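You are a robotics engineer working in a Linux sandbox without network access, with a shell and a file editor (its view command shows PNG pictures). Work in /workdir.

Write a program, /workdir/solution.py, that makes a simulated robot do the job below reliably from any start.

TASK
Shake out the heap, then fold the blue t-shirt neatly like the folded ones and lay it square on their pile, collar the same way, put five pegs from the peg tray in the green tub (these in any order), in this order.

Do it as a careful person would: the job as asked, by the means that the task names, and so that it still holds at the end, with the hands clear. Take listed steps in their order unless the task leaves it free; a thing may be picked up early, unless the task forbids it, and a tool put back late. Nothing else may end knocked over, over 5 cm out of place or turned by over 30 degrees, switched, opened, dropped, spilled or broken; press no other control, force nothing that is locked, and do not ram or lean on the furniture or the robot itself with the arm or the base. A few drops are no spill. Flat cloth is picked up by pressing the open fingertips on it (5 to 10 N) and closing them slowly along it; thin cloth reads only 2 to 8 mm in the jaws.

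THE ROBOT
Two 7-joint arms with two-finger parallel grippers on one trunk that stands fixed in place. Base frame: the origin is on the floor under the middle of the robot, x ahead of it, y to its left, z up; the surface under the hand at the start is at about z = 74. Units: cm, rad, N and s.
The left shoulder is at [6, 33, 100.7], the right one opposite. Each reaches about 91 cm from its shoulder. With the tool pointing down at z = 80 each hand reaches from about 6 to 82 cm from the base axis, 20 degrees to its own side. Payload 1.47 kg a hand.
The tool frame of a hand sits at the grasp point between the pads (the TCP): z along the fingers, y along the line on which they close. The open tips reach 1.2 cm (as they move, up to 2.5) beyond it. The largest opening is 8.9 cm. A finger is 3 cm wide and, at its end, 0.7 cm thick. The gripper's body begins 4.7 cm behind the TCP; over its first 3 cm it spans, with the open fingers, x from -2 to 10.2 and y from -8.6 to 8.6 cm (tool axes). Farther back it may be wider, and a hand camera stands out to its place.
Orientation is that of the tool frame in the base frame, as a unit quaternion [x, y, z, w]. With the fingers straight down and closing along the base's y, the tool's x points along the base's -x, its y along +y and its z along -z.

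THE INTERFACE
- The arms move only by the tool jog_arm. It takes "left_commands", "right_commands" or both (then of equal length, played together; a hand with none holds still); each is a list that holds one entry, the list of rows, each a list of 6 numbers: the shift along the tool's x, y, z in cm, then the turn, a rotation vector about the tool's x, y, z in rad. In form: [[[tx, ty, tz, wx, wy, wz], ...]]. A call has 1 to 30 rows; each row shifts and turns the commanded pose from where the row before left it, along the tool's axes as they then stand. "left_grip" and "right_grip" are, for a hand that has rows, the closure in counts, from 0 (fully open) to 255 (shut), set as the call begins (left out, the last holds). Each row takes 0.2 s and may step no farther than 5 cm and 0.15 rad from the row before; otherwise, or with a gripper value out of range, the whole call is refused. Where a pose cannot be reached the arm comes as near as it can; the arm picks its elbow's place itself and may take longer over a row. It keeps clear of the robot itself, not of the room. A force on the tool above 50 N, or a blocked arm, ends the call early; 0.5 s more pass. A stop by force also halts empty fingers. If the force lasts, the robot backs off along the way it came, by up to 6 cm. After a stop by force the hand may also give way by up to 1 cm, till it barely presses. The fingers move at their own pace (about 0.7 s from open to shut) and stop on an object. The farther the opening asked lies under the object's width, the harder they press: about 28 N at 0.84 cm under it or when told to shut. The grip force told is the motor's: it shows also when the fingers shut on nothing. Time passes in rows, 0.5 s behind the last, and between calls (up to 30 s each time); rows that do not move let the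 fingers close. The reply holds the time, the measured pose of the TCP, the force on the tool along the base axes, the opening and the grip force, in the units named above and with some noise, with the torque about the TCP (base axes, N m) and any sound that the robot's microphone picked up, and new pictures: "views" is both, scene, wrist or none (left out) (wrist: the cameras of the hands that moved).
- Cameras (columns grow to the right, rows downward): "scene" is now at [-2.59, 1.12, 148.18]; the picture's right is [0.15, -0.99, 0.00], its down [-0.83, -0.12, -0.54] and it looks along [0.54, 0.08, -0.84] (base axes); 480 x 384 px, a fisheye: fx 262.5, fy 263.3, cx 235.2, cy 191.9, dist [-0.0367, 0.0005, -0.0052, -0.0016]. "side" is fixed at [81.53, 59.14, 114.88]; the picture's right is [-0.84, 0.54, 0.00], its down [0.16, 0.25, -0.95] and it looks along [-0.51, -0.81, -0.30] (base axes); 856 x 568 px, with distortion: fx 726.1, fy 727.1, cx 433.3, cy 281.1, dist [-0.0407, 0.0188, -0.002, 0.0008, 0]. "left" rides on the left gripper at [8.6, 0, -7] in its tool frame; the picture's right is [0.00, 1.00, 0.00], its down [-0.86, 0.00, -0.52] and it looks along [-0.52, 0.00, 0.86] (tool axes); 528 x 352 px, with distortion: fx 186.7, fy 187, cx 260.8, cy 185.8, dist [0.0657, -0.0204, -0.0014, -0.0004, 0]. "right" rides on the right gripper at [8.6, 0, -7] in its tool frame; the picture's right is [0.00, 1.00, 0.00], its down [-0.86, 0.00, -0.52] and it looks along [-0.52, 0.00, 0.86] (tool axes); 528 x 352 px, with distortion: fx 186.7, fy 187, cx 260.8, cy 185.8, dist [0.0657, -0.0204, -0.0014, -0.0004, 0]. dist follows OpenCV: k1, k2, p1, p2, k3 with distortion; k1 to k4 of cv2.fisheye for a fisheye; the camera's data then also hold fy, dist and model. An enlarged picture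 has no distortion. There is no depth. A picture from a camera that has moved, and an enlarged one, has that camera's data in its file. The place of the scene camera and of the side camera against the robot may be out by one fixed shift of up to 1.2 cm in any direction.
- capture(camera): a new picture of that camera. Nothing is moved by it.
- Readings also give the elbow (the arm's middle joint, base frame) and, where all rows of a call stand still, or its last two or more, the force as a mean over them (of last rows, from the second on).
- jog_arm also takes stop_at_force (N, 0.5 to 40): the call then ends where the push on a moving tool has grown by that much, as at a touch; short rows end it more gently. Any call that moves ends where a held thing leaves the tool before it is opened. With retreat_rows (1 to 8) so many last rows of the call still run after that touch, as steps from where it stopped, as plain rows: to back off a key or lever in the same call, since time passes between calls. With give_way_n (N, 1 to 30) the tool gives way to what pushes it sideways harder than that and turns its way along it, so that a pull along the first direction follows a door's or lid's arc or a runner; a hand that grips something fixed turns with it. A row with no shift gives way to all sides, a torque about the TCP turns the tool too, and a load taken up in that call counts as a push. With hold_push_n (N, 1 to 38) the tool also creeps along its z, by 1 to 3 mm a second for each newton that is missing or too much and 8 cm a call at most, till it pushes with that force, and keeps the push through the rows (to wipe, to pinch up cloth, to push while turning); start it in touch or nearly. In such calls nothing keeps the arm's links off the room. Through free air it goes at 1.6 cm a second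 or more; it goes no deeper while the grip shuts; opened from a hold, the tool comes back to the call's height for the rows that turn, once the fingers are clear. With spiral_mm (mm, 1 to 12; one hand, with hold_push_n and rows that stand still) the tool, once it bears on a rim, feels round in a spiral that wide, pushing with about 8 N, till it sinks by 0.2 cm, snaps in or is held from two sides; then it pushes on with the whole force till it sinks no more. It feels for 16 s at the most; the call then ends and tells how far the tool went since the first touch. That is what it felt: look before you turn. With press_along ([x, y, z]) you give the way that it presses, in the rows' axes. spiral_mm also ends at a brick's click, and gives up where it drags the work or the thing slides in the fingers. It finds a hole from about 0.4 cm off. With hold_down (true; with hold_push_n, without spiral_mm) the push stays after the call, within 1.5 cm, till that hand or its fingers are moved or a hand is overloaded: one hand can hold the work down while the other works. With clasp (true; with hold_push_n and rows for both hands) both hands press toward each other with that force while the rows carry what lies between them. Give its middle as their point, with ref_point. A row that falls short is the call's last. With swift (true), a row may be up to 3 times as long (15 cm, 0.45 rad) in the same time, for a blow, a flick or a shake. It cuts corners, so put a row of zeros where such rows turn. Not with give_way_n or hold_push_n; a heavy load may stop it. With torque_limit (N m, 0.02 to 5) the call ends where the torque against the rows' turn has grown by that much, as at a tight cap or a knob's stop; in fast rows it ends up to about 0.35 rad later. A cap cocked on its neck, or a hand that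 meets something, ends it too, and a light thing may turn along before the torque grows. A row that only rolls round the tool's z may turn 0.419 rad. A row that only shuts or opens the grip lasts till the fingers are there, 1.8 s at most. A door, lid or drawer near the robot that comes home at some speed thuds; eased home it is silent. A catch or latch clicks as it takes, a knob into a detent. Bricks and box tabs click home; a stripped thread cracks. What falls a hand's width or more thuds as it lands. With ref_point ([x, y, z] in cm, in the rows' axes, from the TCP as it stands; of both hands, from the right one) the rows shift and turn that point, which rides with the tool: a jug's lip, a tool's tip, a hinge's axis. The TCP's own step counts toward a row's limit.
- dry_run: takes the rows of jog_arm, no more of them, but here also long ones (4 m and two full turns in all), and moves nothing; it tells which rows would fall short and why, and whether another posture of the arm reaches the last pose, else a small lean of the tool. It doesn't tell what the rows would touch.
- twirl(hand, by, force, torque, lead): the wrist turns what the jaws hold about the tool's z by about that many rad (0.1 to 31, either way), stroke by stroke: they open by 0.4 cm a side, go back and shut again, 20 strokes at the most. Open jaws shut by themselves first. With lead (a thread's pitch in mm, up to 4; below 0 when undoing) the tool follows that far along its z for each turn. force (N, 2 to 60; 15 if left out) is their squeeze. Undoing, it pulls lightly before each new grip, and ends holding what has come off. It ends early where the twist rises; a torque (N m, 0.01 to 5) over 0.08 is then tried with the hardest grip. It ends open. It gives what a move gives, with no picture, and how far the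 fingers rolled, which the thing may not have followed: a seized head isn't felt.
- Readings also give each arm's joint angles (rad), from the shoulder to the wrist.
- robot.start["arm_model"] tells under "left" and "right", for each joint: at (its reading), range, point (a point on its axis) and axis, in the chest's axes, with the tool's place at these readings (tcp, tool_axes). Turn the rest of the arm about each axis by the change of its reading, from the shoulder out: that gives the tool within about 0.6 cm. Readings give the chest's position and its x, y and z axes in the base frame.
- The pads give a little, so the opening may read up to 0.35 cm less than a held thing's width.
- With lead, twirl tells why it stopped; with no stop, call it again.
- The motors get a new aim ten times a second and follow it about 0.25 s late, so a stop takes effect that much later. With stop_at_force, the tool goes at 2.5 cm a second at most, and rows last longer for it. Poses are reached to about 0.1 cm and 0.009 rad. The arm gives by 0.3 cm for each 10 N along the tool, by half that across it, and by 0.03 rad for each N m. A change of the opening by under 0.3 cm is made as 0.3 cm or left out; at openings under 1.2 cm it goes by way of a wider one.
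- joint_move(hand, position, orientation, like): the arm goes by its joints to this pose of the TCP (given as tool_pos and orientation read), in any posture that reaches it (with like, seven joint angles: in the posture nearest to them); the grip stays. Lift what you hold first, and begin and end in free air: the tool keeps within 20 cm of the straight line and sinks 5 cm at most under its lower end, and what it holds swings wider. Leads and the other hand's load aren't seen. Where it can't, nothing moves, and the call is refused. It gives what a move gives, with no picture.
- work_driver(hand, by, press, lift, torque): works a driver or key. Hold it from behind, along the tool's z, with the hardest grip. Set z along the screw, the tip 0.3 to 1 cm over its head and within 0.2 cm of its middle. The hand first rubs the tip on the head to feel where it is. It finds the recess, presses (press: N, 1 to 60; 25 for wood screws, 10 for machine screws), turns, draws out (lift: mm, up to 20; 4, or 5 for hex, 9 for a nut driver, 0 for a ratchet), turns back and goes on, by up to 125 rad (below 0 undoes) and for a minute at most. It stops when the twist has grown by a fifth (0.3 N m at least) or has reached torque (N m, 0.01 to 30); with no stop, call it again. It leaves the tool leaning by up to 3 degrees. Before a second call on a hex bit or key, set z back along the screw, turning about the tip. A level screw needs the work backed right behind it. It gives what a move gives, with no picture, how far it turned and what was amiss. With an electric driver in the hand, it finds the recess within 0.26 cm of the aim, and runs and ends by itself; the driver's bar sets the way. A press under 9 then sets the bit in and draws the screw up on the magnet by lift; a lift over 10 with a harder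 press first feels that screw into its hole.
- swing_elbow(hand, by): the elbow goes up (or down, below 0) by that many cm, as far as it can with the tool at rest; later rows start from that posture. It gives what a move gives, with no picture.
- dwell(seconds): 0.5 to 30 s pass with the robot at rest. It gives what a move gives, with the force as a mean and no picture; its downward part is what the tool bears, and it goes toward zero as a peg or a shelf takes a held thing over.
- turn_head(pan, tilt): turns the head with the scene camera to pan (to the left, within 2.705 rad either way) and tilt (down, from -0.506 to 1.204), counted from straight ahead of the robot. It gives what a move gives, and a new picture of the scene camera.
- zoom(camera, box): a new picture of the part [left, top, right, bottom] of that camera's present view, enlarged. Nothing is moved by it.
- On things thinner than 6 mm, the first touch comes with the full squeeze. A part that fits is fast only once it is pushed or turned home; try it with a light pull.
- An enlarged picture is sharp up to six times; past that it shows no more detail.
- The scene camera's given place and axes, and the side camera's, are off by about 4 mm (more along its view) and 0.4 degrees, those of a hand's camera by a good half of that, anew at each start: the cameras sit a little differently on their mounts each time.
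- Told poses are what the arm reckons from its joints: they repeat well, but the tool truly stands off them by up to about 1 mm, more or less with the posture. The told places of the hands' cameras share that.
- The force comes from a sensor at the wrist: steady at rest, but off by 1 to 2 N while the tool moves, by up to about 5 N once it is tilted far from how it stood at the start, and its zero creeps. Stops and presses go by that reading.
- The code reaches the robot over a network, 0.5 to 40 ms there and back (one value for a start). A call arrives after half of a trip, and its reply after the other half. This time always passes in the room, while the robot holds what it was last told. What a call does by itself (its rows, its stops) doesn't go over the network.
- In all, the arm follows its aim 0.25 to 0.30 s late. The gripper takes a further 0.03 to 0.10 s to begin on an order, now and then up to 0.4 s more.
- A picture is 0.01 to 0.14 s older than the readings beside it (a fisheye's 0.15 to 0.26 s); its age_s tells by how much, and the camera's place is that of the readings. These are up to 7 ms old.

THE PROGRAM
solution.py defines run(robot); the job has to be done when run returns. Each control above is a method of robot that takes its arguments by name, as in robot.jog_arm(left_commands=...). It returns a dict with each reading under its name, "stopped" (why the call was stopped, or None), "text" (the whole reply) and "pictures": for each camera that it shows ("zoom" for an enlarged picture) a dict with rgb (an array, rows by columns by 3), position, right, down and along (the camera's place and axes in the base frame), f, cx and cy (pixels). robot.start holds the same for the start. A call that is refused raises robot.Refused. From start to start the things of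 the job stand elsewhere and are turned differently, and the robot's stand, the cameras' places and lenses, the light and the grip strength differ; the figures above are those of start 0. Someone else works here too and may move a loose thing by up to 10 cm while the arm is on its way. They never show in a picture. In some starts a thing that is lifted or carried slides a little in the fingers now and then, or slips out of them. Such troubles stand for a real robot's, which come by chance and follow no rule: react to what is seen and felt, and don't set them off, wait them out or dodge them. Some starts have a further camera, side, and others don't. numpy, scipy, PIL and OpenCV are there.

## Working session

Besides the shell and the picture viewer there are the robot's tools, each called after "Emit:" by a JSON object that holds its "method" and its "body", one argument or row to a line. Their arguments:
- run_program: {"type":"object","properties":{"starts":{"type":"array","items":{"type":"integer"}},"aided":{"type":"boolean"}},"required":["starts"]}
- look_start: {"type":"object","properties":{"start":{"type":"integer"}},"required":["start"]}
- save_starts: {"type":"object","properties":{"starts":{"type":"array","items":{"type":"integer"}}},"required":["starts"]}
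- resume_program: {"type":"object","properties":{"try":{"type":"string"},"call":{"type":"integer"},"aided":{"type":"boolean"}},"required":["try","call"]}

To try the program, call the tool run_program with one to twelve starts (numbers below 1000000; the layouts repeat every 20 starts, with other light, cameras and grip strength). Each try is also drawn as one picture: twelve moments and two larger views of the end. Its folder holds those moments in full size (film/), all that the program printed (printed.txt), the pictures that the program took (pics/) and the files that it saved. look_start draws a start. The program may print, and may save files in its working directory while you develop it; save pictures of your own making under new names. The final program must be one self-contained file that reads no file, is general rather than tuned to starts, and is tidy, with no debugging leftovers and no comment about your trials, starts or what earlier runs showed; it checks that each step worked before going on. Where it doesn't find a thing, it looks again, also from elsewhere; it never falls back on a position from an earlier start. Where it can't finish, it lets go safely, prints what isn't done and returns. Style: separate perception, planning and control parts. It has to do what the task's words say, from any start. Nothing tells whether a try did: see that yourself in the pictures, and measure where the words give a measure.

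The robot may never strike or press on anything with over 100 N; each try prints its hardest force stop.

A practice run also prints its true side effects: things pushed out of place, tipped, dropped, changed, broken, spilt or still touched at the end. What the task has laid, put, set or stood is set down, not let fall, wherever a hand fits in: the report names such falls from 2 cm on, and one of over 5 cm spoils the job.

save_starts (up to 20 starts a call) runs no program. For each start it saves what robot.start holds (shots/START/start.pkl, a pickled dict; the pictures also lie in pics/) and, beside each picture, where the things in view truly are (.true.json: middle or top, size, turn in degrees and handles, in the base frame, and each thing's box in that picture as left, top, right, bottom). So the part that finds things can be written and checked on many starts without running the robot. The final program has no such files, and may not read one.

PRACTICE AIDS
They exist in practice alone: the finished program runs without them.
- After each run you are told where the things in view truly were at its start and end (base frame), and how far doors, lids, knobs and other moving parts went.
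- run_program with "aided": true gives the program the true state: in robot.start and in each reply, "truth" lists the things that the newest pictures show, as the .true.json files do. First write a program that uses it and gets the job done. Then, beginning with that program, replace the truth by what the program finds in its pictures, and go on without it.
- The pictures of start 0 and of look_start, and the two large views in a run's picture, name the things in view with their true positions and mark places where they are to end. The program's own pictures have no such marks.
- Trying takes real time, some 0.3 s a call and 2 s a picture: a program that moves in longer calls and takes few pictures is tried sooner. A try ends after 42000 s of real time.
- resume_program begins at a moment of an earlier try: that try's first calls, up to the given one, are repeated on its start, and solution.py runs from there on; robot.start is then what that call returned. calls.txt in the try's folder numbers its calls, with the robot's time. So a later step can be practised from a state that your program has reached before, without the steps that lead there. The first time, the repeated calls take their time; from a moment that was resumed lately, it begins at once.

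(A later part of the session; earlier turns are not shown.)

View /workdir/tmp/b.png

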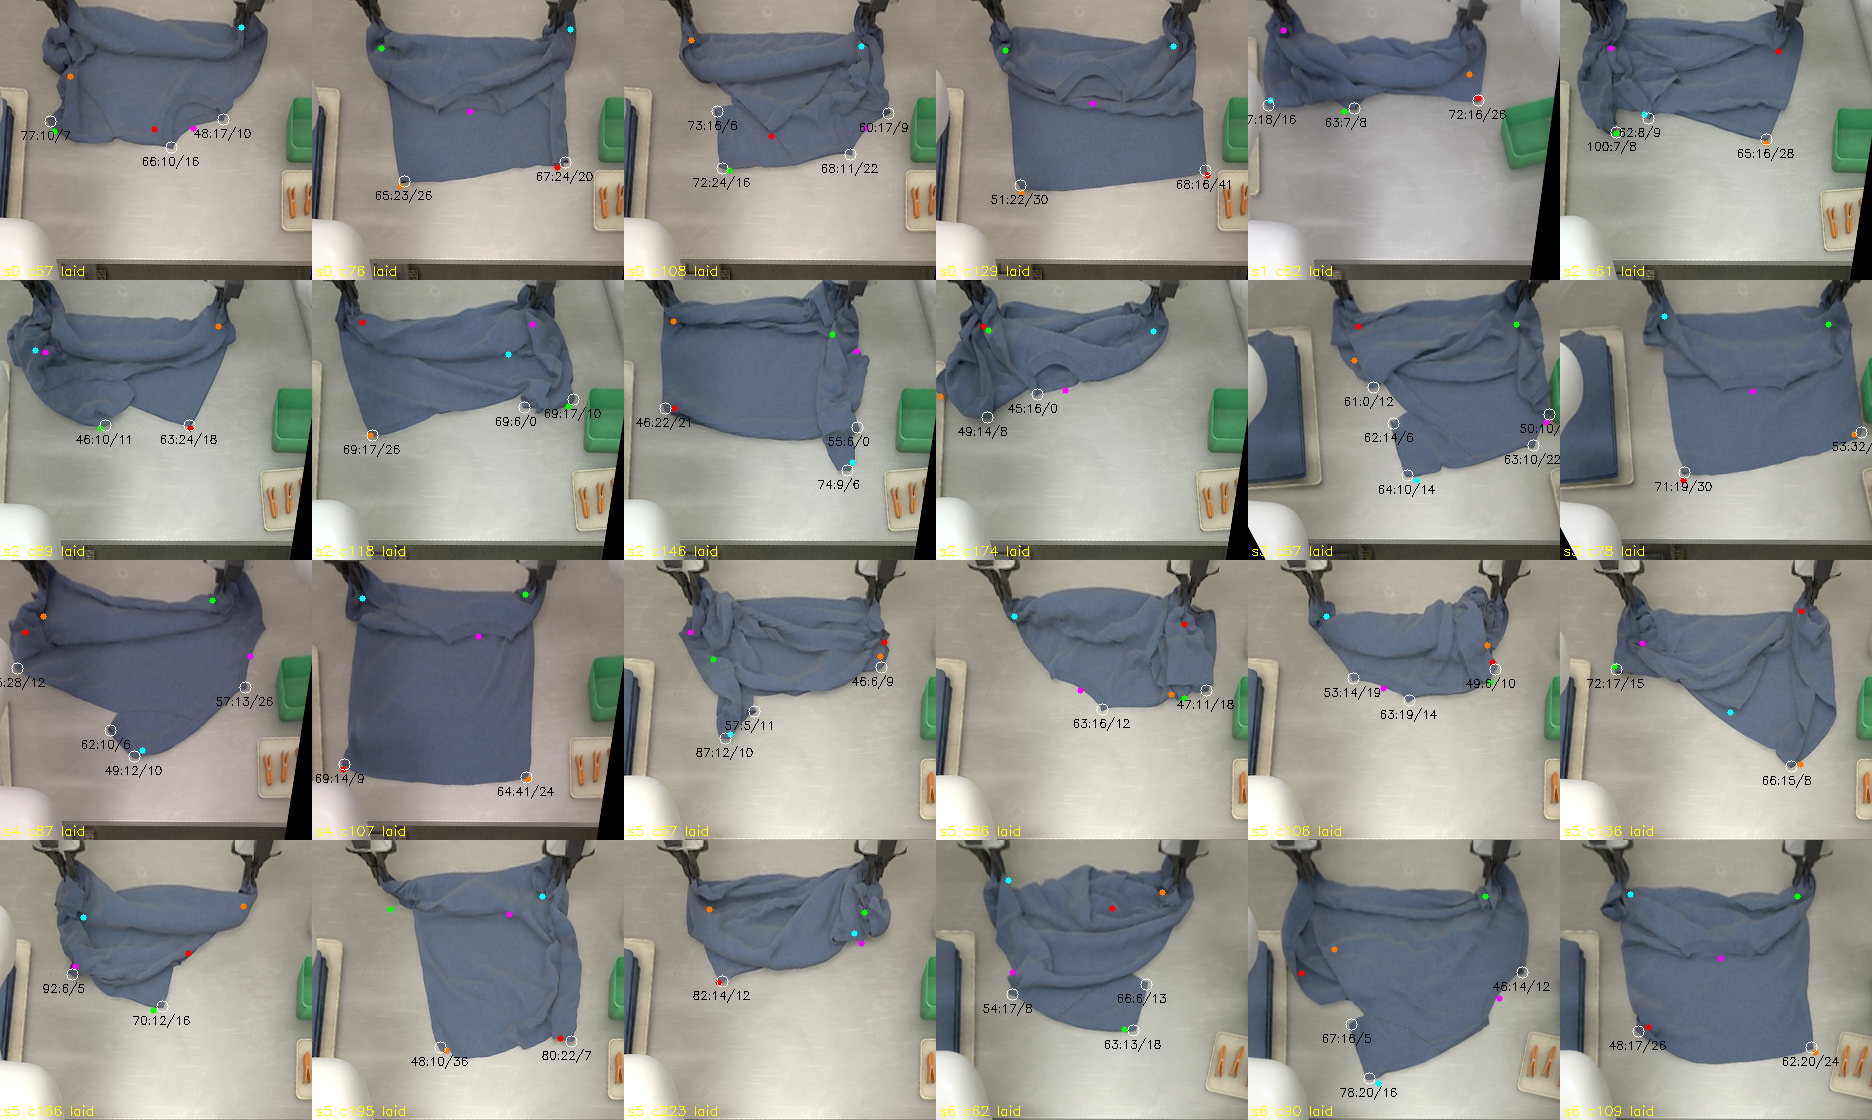

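View /workdir/tmp/a.png

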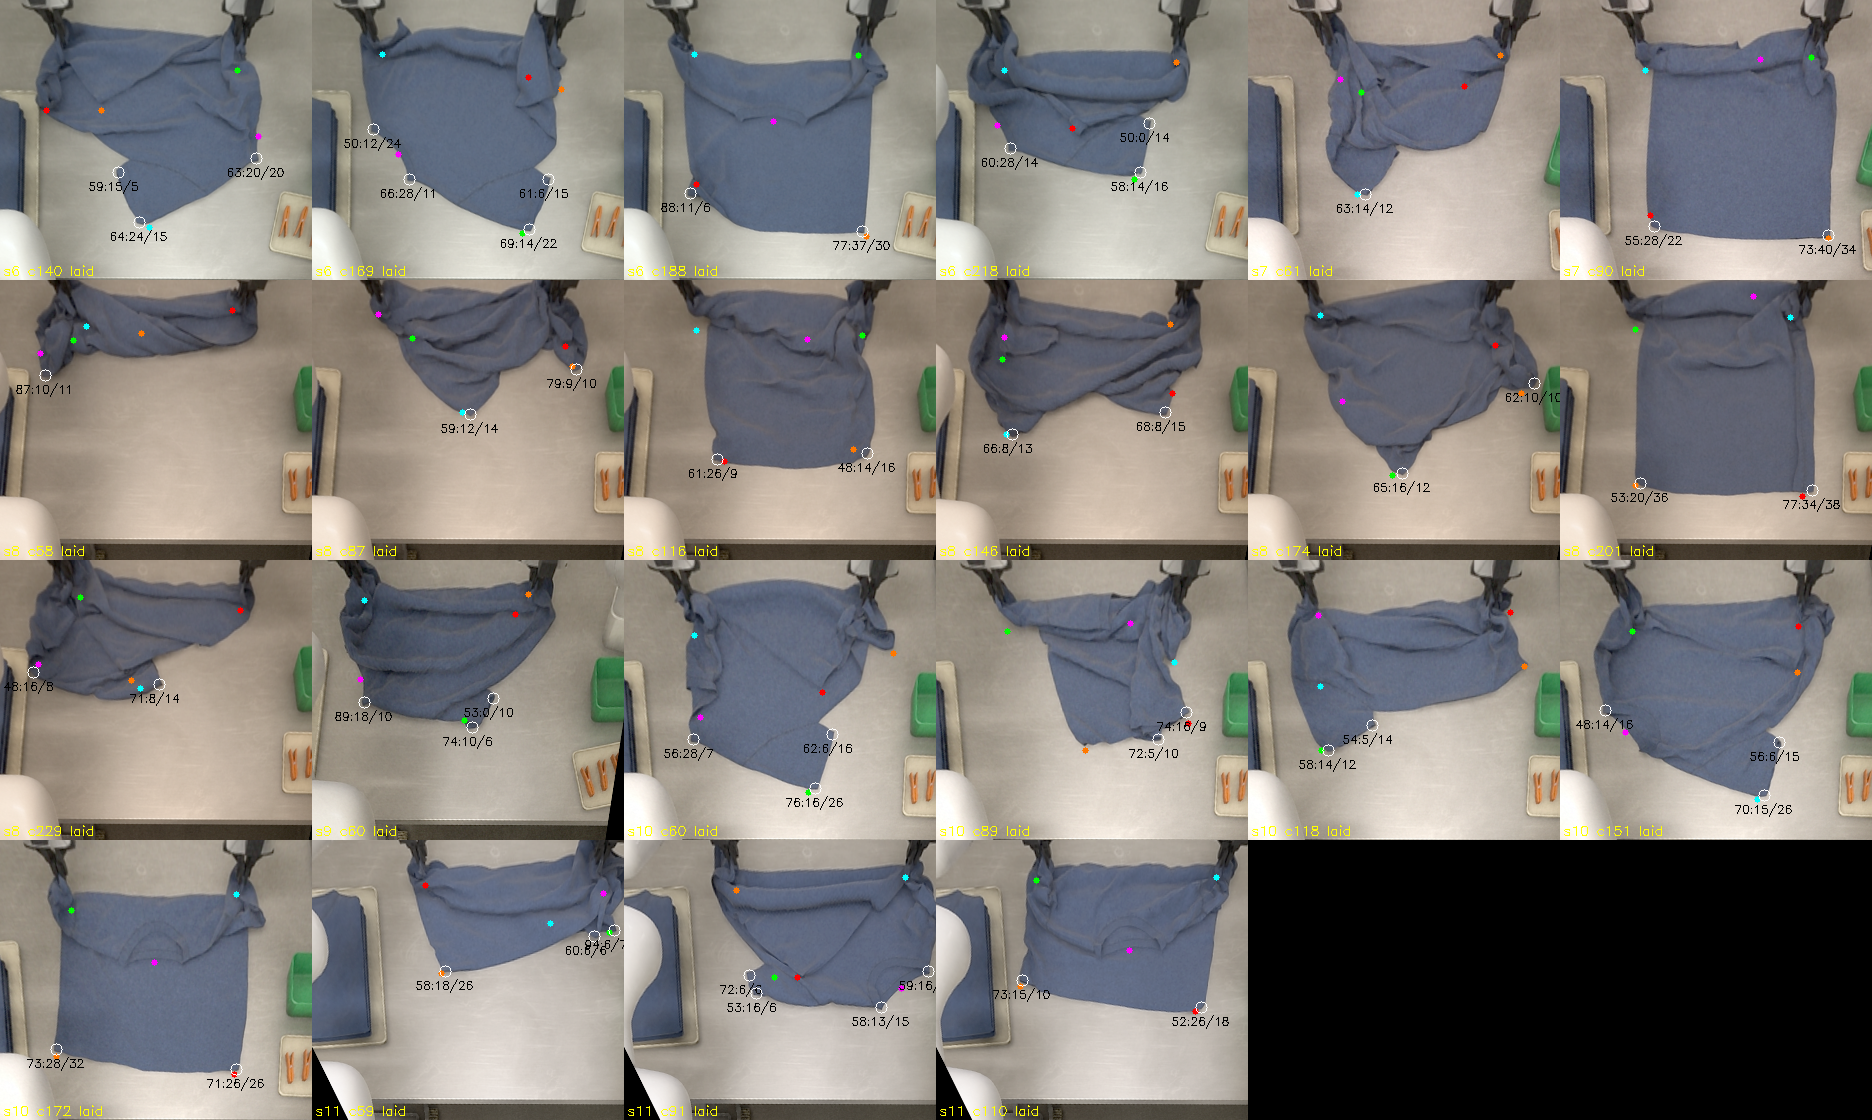

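```bash
cd /workdir && wc -l dev/src/*.py && cat dev/build.sh && cat dev/src/a_head.py dev/src/b_cam.py
```

```text
  127 dev/src/a_head.py
  121 dev/src/b_cam.py
  222 dev/src/c_see.py
  227 dev/src/d_plan.py
  239 dev/src/e_ctl.py
  568 dev/src/f_job.py
 1504 total
#!/bin/bash
cd /workdir; cat dev/src/{a_head,b_cam,c_see,d_plan,e_ctl,f_job}.py > solution.py; python3 -m py_compile solution.py && echo built; date
"""Shakes out a t-shirt, folds it, lays it on the pile and puts five pegs in the tub.

Lengths are in cm and angles in rad. On a shirt, u runs from the collar to the hem and v to the left of that.
"""
import cv2
import numpy as np
from scipy.ndimage import gaussian_filter1d
from scipy.optimize import least_squares
from scipy.spatial import cKDTree
from scipy.spatial.transform import Rotation
import time, json, builtins, sys  #DEV
np.set_printoptions(precision=1, suppress=True, linewidth=170)  #DEV
_LOG = open('log.txt', 'w'); _T0 = time.time()  #DEV
def _r(x): return round(float(x), 2) if isinstance(x, (float, np.floating)) else {k: _r(v) for k, v in x.items()} if isinstance(x, dict) else [_r(v) for v in x] if isinstance(x, (list, tuple)) else x  #DEV
def log(*a): builtins.print(*[_r(x) for x in a], file=_LOG, flush=True)  #DEV

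TABLE = 74.0
SIDE = {"left": 1, "right": -1}
OTHER = {"left": "right", "right": "left"}


class Trouble(Exception):
    """A step that could not be done."""


# ---------------------------------------------------------------- geometry

def vec(*values):
    return np.array(values, float)


def norm(v):
    return float(np.linalg.norm(v))


def unit(v):
    return v / max(norm(v), 1e-9)


def heading(angle):
    return vec(np.cos(angle), np.sin(angle))


def bearing(v):
    return float(np.arctan2(v[1], v[0]))


def leftward(v):
    return vec(-v[1], v[0])


def wrap(angle, period=2 * np.pi):
    return (angle + period / 2) % period - period / 2


def turn(rotvec):
    return Rotation.from_rotvec(rotvec).as_matrix()


def rotvec(matrix):
    return Rotation.from_matrix(matrix).as_rotvec()


def distances(points, point):
    return np.linalg.norm(points - point, axis=-1)


def at_height(points, z):
    return np.concatenate([points, np.full(np.shape(points)[:-1] + (1,), z)], -1)


def resample(points, step):
    """Points at equal distances along a closed polyline."""
    points = np.vstack([points, points[:1]])
    run_length = np.r_[0, np.cumsum(np.linalg.norm(np.diff(points, axis=0), axis=1))]
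    at = np.arange(0, run_length[-1], step)
    return np.column_stack([np.interp(at, run_length, column) for column in points.T])


def normals(outline, span):
    """The outward normals of an anticlockwise outline."""
    along = np.roll(outline, -span, 0) - np.roll(outline, span, 0)
    return along[:, ::-1] * [1, -1] / (np.linalg.norm(along, axis=1, keepdims=True) + 1e-9)


class Frame:
    """Axes u and v on the table."""

    def __init__(self, origin, yaw):
        self.origin, self.yaw = vec(*origin), float(yaw)
        self.u, self.v = heading(yaw), leftward(heading(yaw))

    def at(self, u, v):
        return self.origin + np.multiply.outer(u, self.u) + np.multiply.outer(v, self.v)

    def local(self, points):
        return (points - self.origin) @ np.column_stack([self.u, self.v])
    def __repr__(self): return f"<{self.origin} {np.degrees(self.yaw):.1f} {getattr(self, 'size', '')}>"  #DEV


class Box(Frame):
    """A rectangle around its origin."""

    def __init__(self, origin, yaw, size):
        super().__init__(origin, yaw)
        self.size = vec(*size)

    @classmethod
    def around(cls, points):
        yaw = wrap(np.radians(cv2.minAreaRect(points.astype(np.float32))[2]), np.pi / 2)
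        return cls.aligned(points, yaw)

    @classmethod
    def aligned(cls, points, yaw):
        frame = Frame((0, 0), yaw)
        local = frame.local(points)
        return cls(frame.at(*(local.min(0) + local.max(0)) / 2), yaw, np.ptp(local, axis=0))

    def corners(self):
        return self.at(*(np.array([(1, 1), (-1, 1), (-1, -1), (1, -1)]) * self.size / 2).T)

    def gap(self, points):
        """How far the points lie outside; below 0 inside."""
        beyond = np.abs(self.local(points)) - self.size / 2
        return np.linalg.norm(np.maximum(beyond, 0), axis=-1) + np.minimum(beyond.max(-1), 0)



# -------------------------------------------------------------- perception

class Picture:
    """A picture together with the geometry of the camera that took it."""

    def __init__(self, data, mount_error=np.zeros(6)):
        self.data, self.rgb = data, data["rgb"]
        self.place = np.array(data["position"], float) + mount_error[:3]
        self.axes = np.array([data["right"], data["down"], data["along"]], float) @ turn(mount_error[3:]).T
        self.focal = vec(data["f"], data.get("fy", data["f"]))
        self.centre = vec(data["cx"], data["cy"])
        self.dist = np.array(data.get("dist", [0] * 5), float)
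        self.fisheye = data.get("model") == "fisheye"

    def project(self, points):
        c = (np.asarray(points, float) - self.place) @ self.axes.T
        k = self.dist
        if self.fisheye:
            r = np.hypot(c[..., 0], c[..., 1]) + 1e-9
            angle = np.arctan2(r, c[..., 2])
            gain = angle * np.polyval([k[3], k[2], k[1], k[0], 1], angle ** 2) / r
            x, y = c[..., 0] * gain, c[..., 1] * gain
        else:
            depth = np.maximum(c[..., 2], 1e-3)
            x, y = c[..., 0] / depth, c[..., 1] / depth
            r2 = np.minimum(x * x + y * y, 3.5)
            gain = np.polyval([k[4], k[1], k[0], 1], r2)
            x, y = (x * gain + 2 * k[2] * x * y + k[3] * (r2 + 2 * x * x),
                    y * gain + 2 * k[3] * x * y + k[2] * (r2 + 2 * y * y))
        return np.stack([x, y], -1) * self.focal + self.centre

    def cast(self, points, z):
        """Where the lines of sight through these points reach a height."""
        rays = points - self.place
        return (self.place + rays * (z - self.place[2]) / rays[:, 2:])[:, :2]

    def hidden(self, points, rods):
        """Which of these points lie behind one of the rods."""
        rays = points - self.place
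        rays /= np.linalg.norm(rays, axis=1, keepdims=True)
        behind = np.zeros(len(points), bool)
        for start, end, radius in rods:
            for ball in np.linspace(start, end, 12) - self.place:
                behind |= np.linalg.norm(np.cross(rays, ball), axis=1) < radius
        return behind

    def sample(self, points):
        """The colours seen at a grid of points, black where they are out of view."""
        uv = self.project(points).astype(np.float32)
        return cv2.remap(self.rgb, uv[..., 0], uv[..., 1], cv2.INTER_LINEAR)


class Plan:
    """A picture redrawn as seen from straight above, for things at one height."""

    def __init__(self, picture, z, box, cell=0.2):
        self.x0, x1, self.y0, y1 = box
        self.cell = cell
        self.x, self.y = np.meshgrid(np.arange(self.x0, x1, cell), np.arange(self.y0, y1, cell), indexing="ij")
        self.rgb = picture.sample(np.stack([self.x, self.y, np.full_like(self.x, z)], -1))

    def points(self, mask):
        return np.column_stack([self.x[mask], self.y[mask]])

    def cells(self, points):
        return ((points - [self.x0, self.y0]) / self.cell)[..., ::-1].astype(np.float32)

    def values(self, image, points):
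        cells = self.cells(points)
        flat = cells.reshape(-1, cells.shape[-2], 2)
        return cv2.remap(image, flat, None, cv2.INTER_LINEAR, borderMode=cv2.BORDER_REPLICATE).reshape(cells.shape[:-1])

    def cover(self, points, margin):
        """The mask of the hull of these points, grown by a margin."""
        hull = cv2.convexHull(self.cells(points).round().astype(np.int32))
        mask = cv2.fillConvexPoly(np.zeros(self.x.shape, np.uint8), hull, 1)
        return cv2.polylines(mask, [hull], True, 1, 1 + int(2 * margin / self.cell)) > 0

    def patches(self, mask, least):
        """The connected parts of a mask that have so many square cm, the largest first."""
        count, labels, stats, _ = cv2.connectedComponentsWithStats(mask.astype(np.uint8))
        order = 1 + np.argsort(-stats[1:count, cv2.CC_STAT_AREA])
        return [labels == i for i in order if stats[i, cv2.CC_STAT_AREA] * self.cell ** 2 >= least]

    def outline(self, mask, step=0.5):
        """The outer edge of a patch, anticlockwise."""
        contours = cv2.findContours(mask.astype(np.uint8), cv2.RETR_EXTERNAL, cv2.CHAIN_APPROX_NONE)[0]
        edge = max(contours, key=len)[:, 0, ::-1] * self.cell + [self.x0, self.y0]
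        if cv2.contourArea(edge.astype(np.float32), oriented=True) < 0:
            edge = edge[::-1]
        return resample(gaussian_filter1d(edge, 1.5, axis=0, mode="wrap"), step)


def tint(rgb, channel, against, blur=0.8):
    """How much one colour channel outweighs another, whatever the brightness and the picture's colour cast."""
    smooth = cv2.GaussianBlur(rgb.astype(np.float32), (0, 0), blur)
    ratio = np.log((smooth[..., channel] + 8) / (smooth[..., against] + 8))
    lit = (smooth.max(2) > 40) & (smooth.max(2) < 245)
    if lit.sum() < 50:
        return np.zeros_like(ratio)
    bright = lit & (smooth.mean(2) >= np.percentile(smooth.mean(2)[lit], 85))
    return np.where(smooth.max(2) > 12, ratio - np.median(ratio[bright]), 0)


def blue_mask(rgb):
    return (tint(rgb, 2, 0) > 0.25) & (tint(rgb, 2, 1) > 0.1) & (rgb[..., 0] < 200)


def green_mask(rgb):
    return (tint(rgb, 1, 0) > 0.25) & (tint(rgb, 1, 2) > 0.08)


def orange_mask(rgb):
    return (tint(rgb, 0, 1) > 0.16) & (tint(rgb, 0, 2) > 0.35) & (rgb[..., 0] > 50)


def window(point, reach):
    return point[0] - reach, point[0] + reach, point[1] - reach, point[1] + reach
```

```bash
cd /workdir && cat dev/src/c_see.py
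```

```text
WHOLE_TABLE = (20, 105, -72, 88)
TRAY_RIM, TUB_RIM, PEG_LEVEL = TABLE + 1.2, TABLE + 6, TABLE + 1.8

LENGTH, HALF_WIDTH, SLEEVE_TIP = 68.0, 23.3, (17.0, 35.0)
HALF_PATTERN = [(2.2, 0), (1.6, 4), (0, 7.3), (1.8, 9.5), (6.3, 21), SLEEVE_TIP, (28, 28.7), (26.5, HALF_WIDTH),
                (LENGTH, HALF_WIDTH)]
PATTERN = resample(np.array([(u, -v) for u, v in HALF_PATTERN] + HALF_PATTERN[:0:-1]), 1.5)


class Room:
    """What stands on the table."""

    def __init__(self, edge, pile, top, tray, peg_tray, tub):
        self.edge, self.pile, self.top, self.tray, self.peg_tray, self.tub = edge, pile, top, tray, peg_tray, tub

    def clearance(self, points):
        """How far these points are from the trays, the tub and the table's edge."""
        gaps = [box.gap(points) for box in (self.tray, self.peg_tray, self.tub)]
        return np.min(gaps + [points[..., 0] - self.edge], 0)


def find_table_edge(picture, y):
    """The x at which the bright table top ends toward the robot."""
    plan = Plan(picture, TABLE, (10, 40, y - 20, y + 20))
    light = np.log(plan.rgb.mean(2) + 10)
    rise = gaussian_filter1d(np.median(np.gradient(light, axis=0), axis=1), 1.5)
    peak = (rise >= np.roll(rise, 1)) & (rise >= np.roll(rise, -1)) & (rise > 0.35 * rise.max())
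    return float(plan.x[peak, 0].max())


def find_pile(picture, top, box=WHOLE_TABLE):
    """The rectangle of the largest blue thing that fills one, with its outline."""
    plan = Plan(picture, top, box, 0.25)
    for patch in plan.patches(blue_mask(plan.rgb), 500):
        outline = plan.outline(patch)
        pile = Box.around(outline)
        if cv2.contourArea(outline.astype(np.float32)) > 0.78 * pile.size.prod():
            pile.outline = outline
            return pile
    return None


def find_tub(picture, box=WHOLE_TABLE):
    """The green tub's rim, with u across its narrow way."""
    plan = Plan(picture, TUB_RIM, box, 0.25)
    for patch in plan.patches(green_mask(plan.rgb), 60):
        tub = Box.around(plan.points(patch))
        if tub.size[0] > tub.size[1]:
            tub = Box(tub.origin, wrap(tub.yaw + np.pi / 2, np.pi), tub.size[::-1])
        if tub.size[1] < 26:
            return tub
    return None


def find_pegs(picture, box=WHOLE_TABLE, cell=0.2):
    """The orange pegs, with u along each."""
    plan = Plan(picture, PEG_LEVEL, box, cell)
    mask = cv2.morphologyEx(orange_mask(plan.rgb).astype(np.uint8), cv2.MORPH_CLOSE, np.ones((3, 3), np.uint8))
    pegs = []
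    for patch in plan.patches(mask, 3):
        points = plan.points(patch)
        along = np.linalg.svd(points - points.mean(0), full_matrices=False)[2][0]
        peg = Box.aligned(points, wrap(bearing(along), np.pi))
        if 4.5 < peg.size[0] < 11 and peg.size[1] < 5:
            pegs.append(peg)
    return pegs


def fit_tray(picture, guess, reach, turns, ends=True):
    """A cream tray near a guess, by the step in yellowness at its rim. Without ends only its sides are fitted."""
    plan = Plan(picture, TRAY_RIM, window(guess.origin, norm(guess.size) / 2 + reach + 1))
    yellow = tint(plan.rgb, 1, 2)
    yellow = np.where(blue_mask(plan.rgb) | orange_mask(plan.rgb) | green_mask(plan.rgb), np.nan, yellow)
    shifts, along = np.arange(-reach, reach, 0.1)[:, None], np.linspace(-0.35, 0.35, 40)[None]
    best = -np.inf, guess
    for yaw in guess.yaw + np.arange(-turns, turns + 0.001, 0.01):
        frame, total, limits = Frame(guess.origin, yaw), 0, np.outer(guess.size / 2, [-1, 1])
        for axis, end in np.ndindex(2, 2):
            if axis == 0 and not ends:
                continue
            out = (guess.size[axis] / 2 + shifts) * (2 * end - 1)
            line = np.broadcast_arrays(out, along * guess.size[1 - axis])
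            rows = plan.values(yellow, frame.at(*(line[::-1] if axis else line)))
            step = np.nan_to_num(np.clip(rows[:-6] - rows[6:], -0.06, 0.06)).mean(1)
            total += step.max()
            limits[axis, end] = out[np.argmax(gaussian_filter1d(step, 2)) + 3, 0]
        if total > best[0]:
            best = total, Box(frame.at(*limits.mean(1)), yaw, np.ptp(limits, axis=1))
    return best[1]


def find_linen_tray(picture, pile):
    return fit_tray(picture, Box(pile.origin, pile.yaw, pile.size + [2, 5.5]), 2.5, 0.05, ends=False)


def find_peg_tray(picture, pegs):
    row = Box.around(np.vstack([peg.corners() for peg in pegs]))
    return fit_tray(picture, Box(row.origin, row.yaw, row.size + [6, 3]), 2.5, 0.12)


def outline_shift(picture, seen, true):
    """How far a thing's outline is seen off its true place, by the edges that face away from the camera."""
    outward = normals(true, 3)
    away = np.sum(outward * (true - picture.place[:2]), axis=1) > 0.15 * distances(true, picture.place[:2])
    true, outward, tree, shift = true[away], outward[away], cKDTree(seen), np.zeros(2)
    for tolerance in (4, 3, 2, 1, 0.7, 0.5):
        misfit = np.sum((seen[tree.query(true + shift)[1]] - true - shift) * outward, axis=1)
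        near = np.abs(misfit) < tolerance
        shift += np.linalg.lstsq(outward[near], misfit[near], rcond=None)[0]
    return shift


def find_mount_error(picture, seen, true):
    """The least shift and turn of the head camera that bring places seen with it onto their true ones."""
    pixels = picture.project(seen)

    def misfit(error):
        off = Picture(picture.data, error).project(true) - pixels
        return np.r_[off.ravel() / 0.5, error[:3] / 0.8, error[3:] / 0.005]

    return least_squares(misfit, np.zeros(6), x_scale=[1] * 3 + [0.01] * 3).x


class Cloth:
    """The outline of the loose shirt, without the stretches where an arm or the pile hides it."""

    def __init__(self, picture, room, rods, z=TABLE + 0.6):
        plan = Plan(picture, z, (room.edge - 12, 105, -50, 80), 0.25)
        corners = room.pile.corners()
        pile = np.vstack([picture.cast(at_height(corners, level), z) for level in (TABLE, room.top)])
        parts = plan.patches(blue_mask(plan.rgb) & ~plan.cover(pile, 0.9), 20)
        outlines = [plan.outline(part) for part in parts if plan.points(part)[:, 0].max() > room.edge + 3]
        if not outlines:
            raise Trouble("the shirt is not in sight")
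        self.all, self.all_outward = np.vstack(outlines), np.vstack([normals(outline, 4) for outline in outlines])
        cut = plan.cover(pile, 1.6) | (cv2.erode(plan.rgb.max(2), np.ones((7, 7))) == 0)
        self.sure = ~picture.hidden(at_height(self.all, z), rods) & (plan.values(np.float32(cut), self.all) < 0.5)
        if self.sure.sum() < 20:
            raise Trouble("the shirt is hidden")
        self.points, self.outward = self.all[self.sure], self.all_outward[self.sure]
        self.middle = plan.points(parts[0]).mean(0)
        self.picture = picture

    def tip(self, direction, near=None, within=5.0):
        """The point that stands out farthest in a direction, or None."""
        points = self.points if near is None else self.points[distances(self.points, near) < within]
        return points[np.argmax(points @ direction)] if len(points) else None

    def pointing(self, tip):
        """The direction in which the cloth points at a tip."""
        return unit(tip - self.all[distances(self.all, tip) < 4].mean(0))

    def reach(self, frame, axis, sign, at, band=1.0):
        """How far the cloth reaches along one axis of a frame, at a place on the other; nan where it isn't seen."""
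        local = frame.local(self.points)
        found = sign * local[np.abs(local[:, 1 - axis] - at) < band, axis]
        return float(found.max()) if len(found) else np.nan


class Shirt(Frame):
    """Where a flat shirt would lie to explain most of an outline, as far as that lies before x = limit."""

    def __init__(self, cloth, limit=np.inf):
        pattern, pattern_out = PATTERN @ [1, 1j], normals(PATTERN, 1) @ [1, 1j]
        edge, edge_out, tree = cloth.all @ [1, 1j], cloth.all_outward @ [1, 1j], cKDTree(cloth.all)
        usable = cloth.sure & (edge.real < limit)
        seeds = np.flatnonzero(usable)[::max(1, usable.sum() // 24)]
        if not len(seeds):
            raise Trouble("no part of the shirt lies flat")
        spin = edge_out[seeds, None] / pattern_out
        spin, shift = spin.ravel(), (edge[seeds, None] - spin * pattern).ravel()
        for keep, tolerance in [(150, 2.5)] + [(60, 2.5)] * 4 + [(20, 1.8)] * 5 + [(8, 1.2)] * 6 + [(1, 1.2)]:
            placed = spin[:, None] * pattern + shift[:, None]
            gap, nearest = tree.query(np.stack([placed.real, placed.imag], -1))
            counts = usable[nearest] & (placed.real < limit)
            met = counts & (gap < tolerance) & ((edge_out[nearest] / (spin[:, None] * pattern_out)).real > 0.85)
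            bare = counts & (gap > tolerance + 0.5) & (((placed - edge[nearest]) / edge_out[nearest]).real > 0)
            score = met.sum(1) - 0.7 * bare.sum(1)
            best = np.argsort(-score)[:keep]
            weight, goal = (met[best] + 1e-6) / (met[best] + 1e-6).sum(1, keepdims=True), edge[nearest[best]]
            pattern_middle, goal_middle = (weight * pattern).sum(1), (weight * goal).sum(1)
            spin = (weight * (goal - goal_middle[:, None]) * np.conj(pattern - pattern_middle[:, None])).sum(1)
            spin /= np.abs(spin) + 1e-12
            shift = goal_middle - spin * pattern_middle
        super().__init__((shift[0].real, shift[0].imag), np.angle(spin[0]))
        self.cloth, self.met, self.score = cloth, met[best[0]], 1.5 * score[best[0]]

    def share(self, u, v):
        """The share of the pattern's edge between these bounds that is seen in its place."""
        return self.met[np.all((PATTERN >= [u[0], min(v)]) & (PATTERN <= [u[1], max(v)]), axis=1)].mean()

    def shows_hem(self):
        sides = [self.share((LENGTH - 16, LENGTH - 1), (side * 22, side * 25)) for side in (1, -1)]
        return self.share((LENGTH - 1, LENGTH + 1), (-23, 23)) > 0.7 and min(sides) > 0.45

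    def shows_shoulder(self, side):
        return self.share((0, 16), (side * 8, side * 34)) > 0.5 and self.share((0, 4), (-12, 12)) > 0.45


def find_collar(cloth, frame):
    """The point midway between the neck's corners, near a frame's origin."""
    local = frame.local(cloth.points)
    corners = []
    for side in (1, -1):
        near = local[(np.abs(side * local[:, 1] - 7.3) < 4) & (local[:, 0] < 16)]
        if not len(near):
            raise Trouble("the collar is not in sight")
        corners.append(near[np.argmin(near[:, 0])])
    u, v = np.mean(corners, 0)
    return frame.at(u, v if abs(corners[0][1] - corners[1][1] - 14.6) < 2.2 else 0)


def scoop_contrast(picture, collar):
    """How clearly the seam of a neck that is cut deep, as at a shirt's front, shows in this frame."""
    plan = Plan(picture, TABLE + 0.8, window(collar.at(6, 0), 17), 0.1)
    light = np.log(plan.rgb.mean(2).astype(np.float32) + 5)
    seams = np.clip(cv2.GaussianBlur(light, (0, 0), 4.5) - cv2.GaussianBlur(light, (0, 0), 1.2), -0.05, 0.05)
    depth, middle, bend, v = np.meshgrid(np.arange(6.5, 12, 0.1), np.arange(-2, 2.1, 0.5), np.arange(0.05, 0.13, 0.01),
                                         np.linspace(-6, 6, 40), indexing="ij")
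    return float(plan.values(seams, collar.at(depth - bend * v ** 2, middle + v)).mean(-1).max())
```

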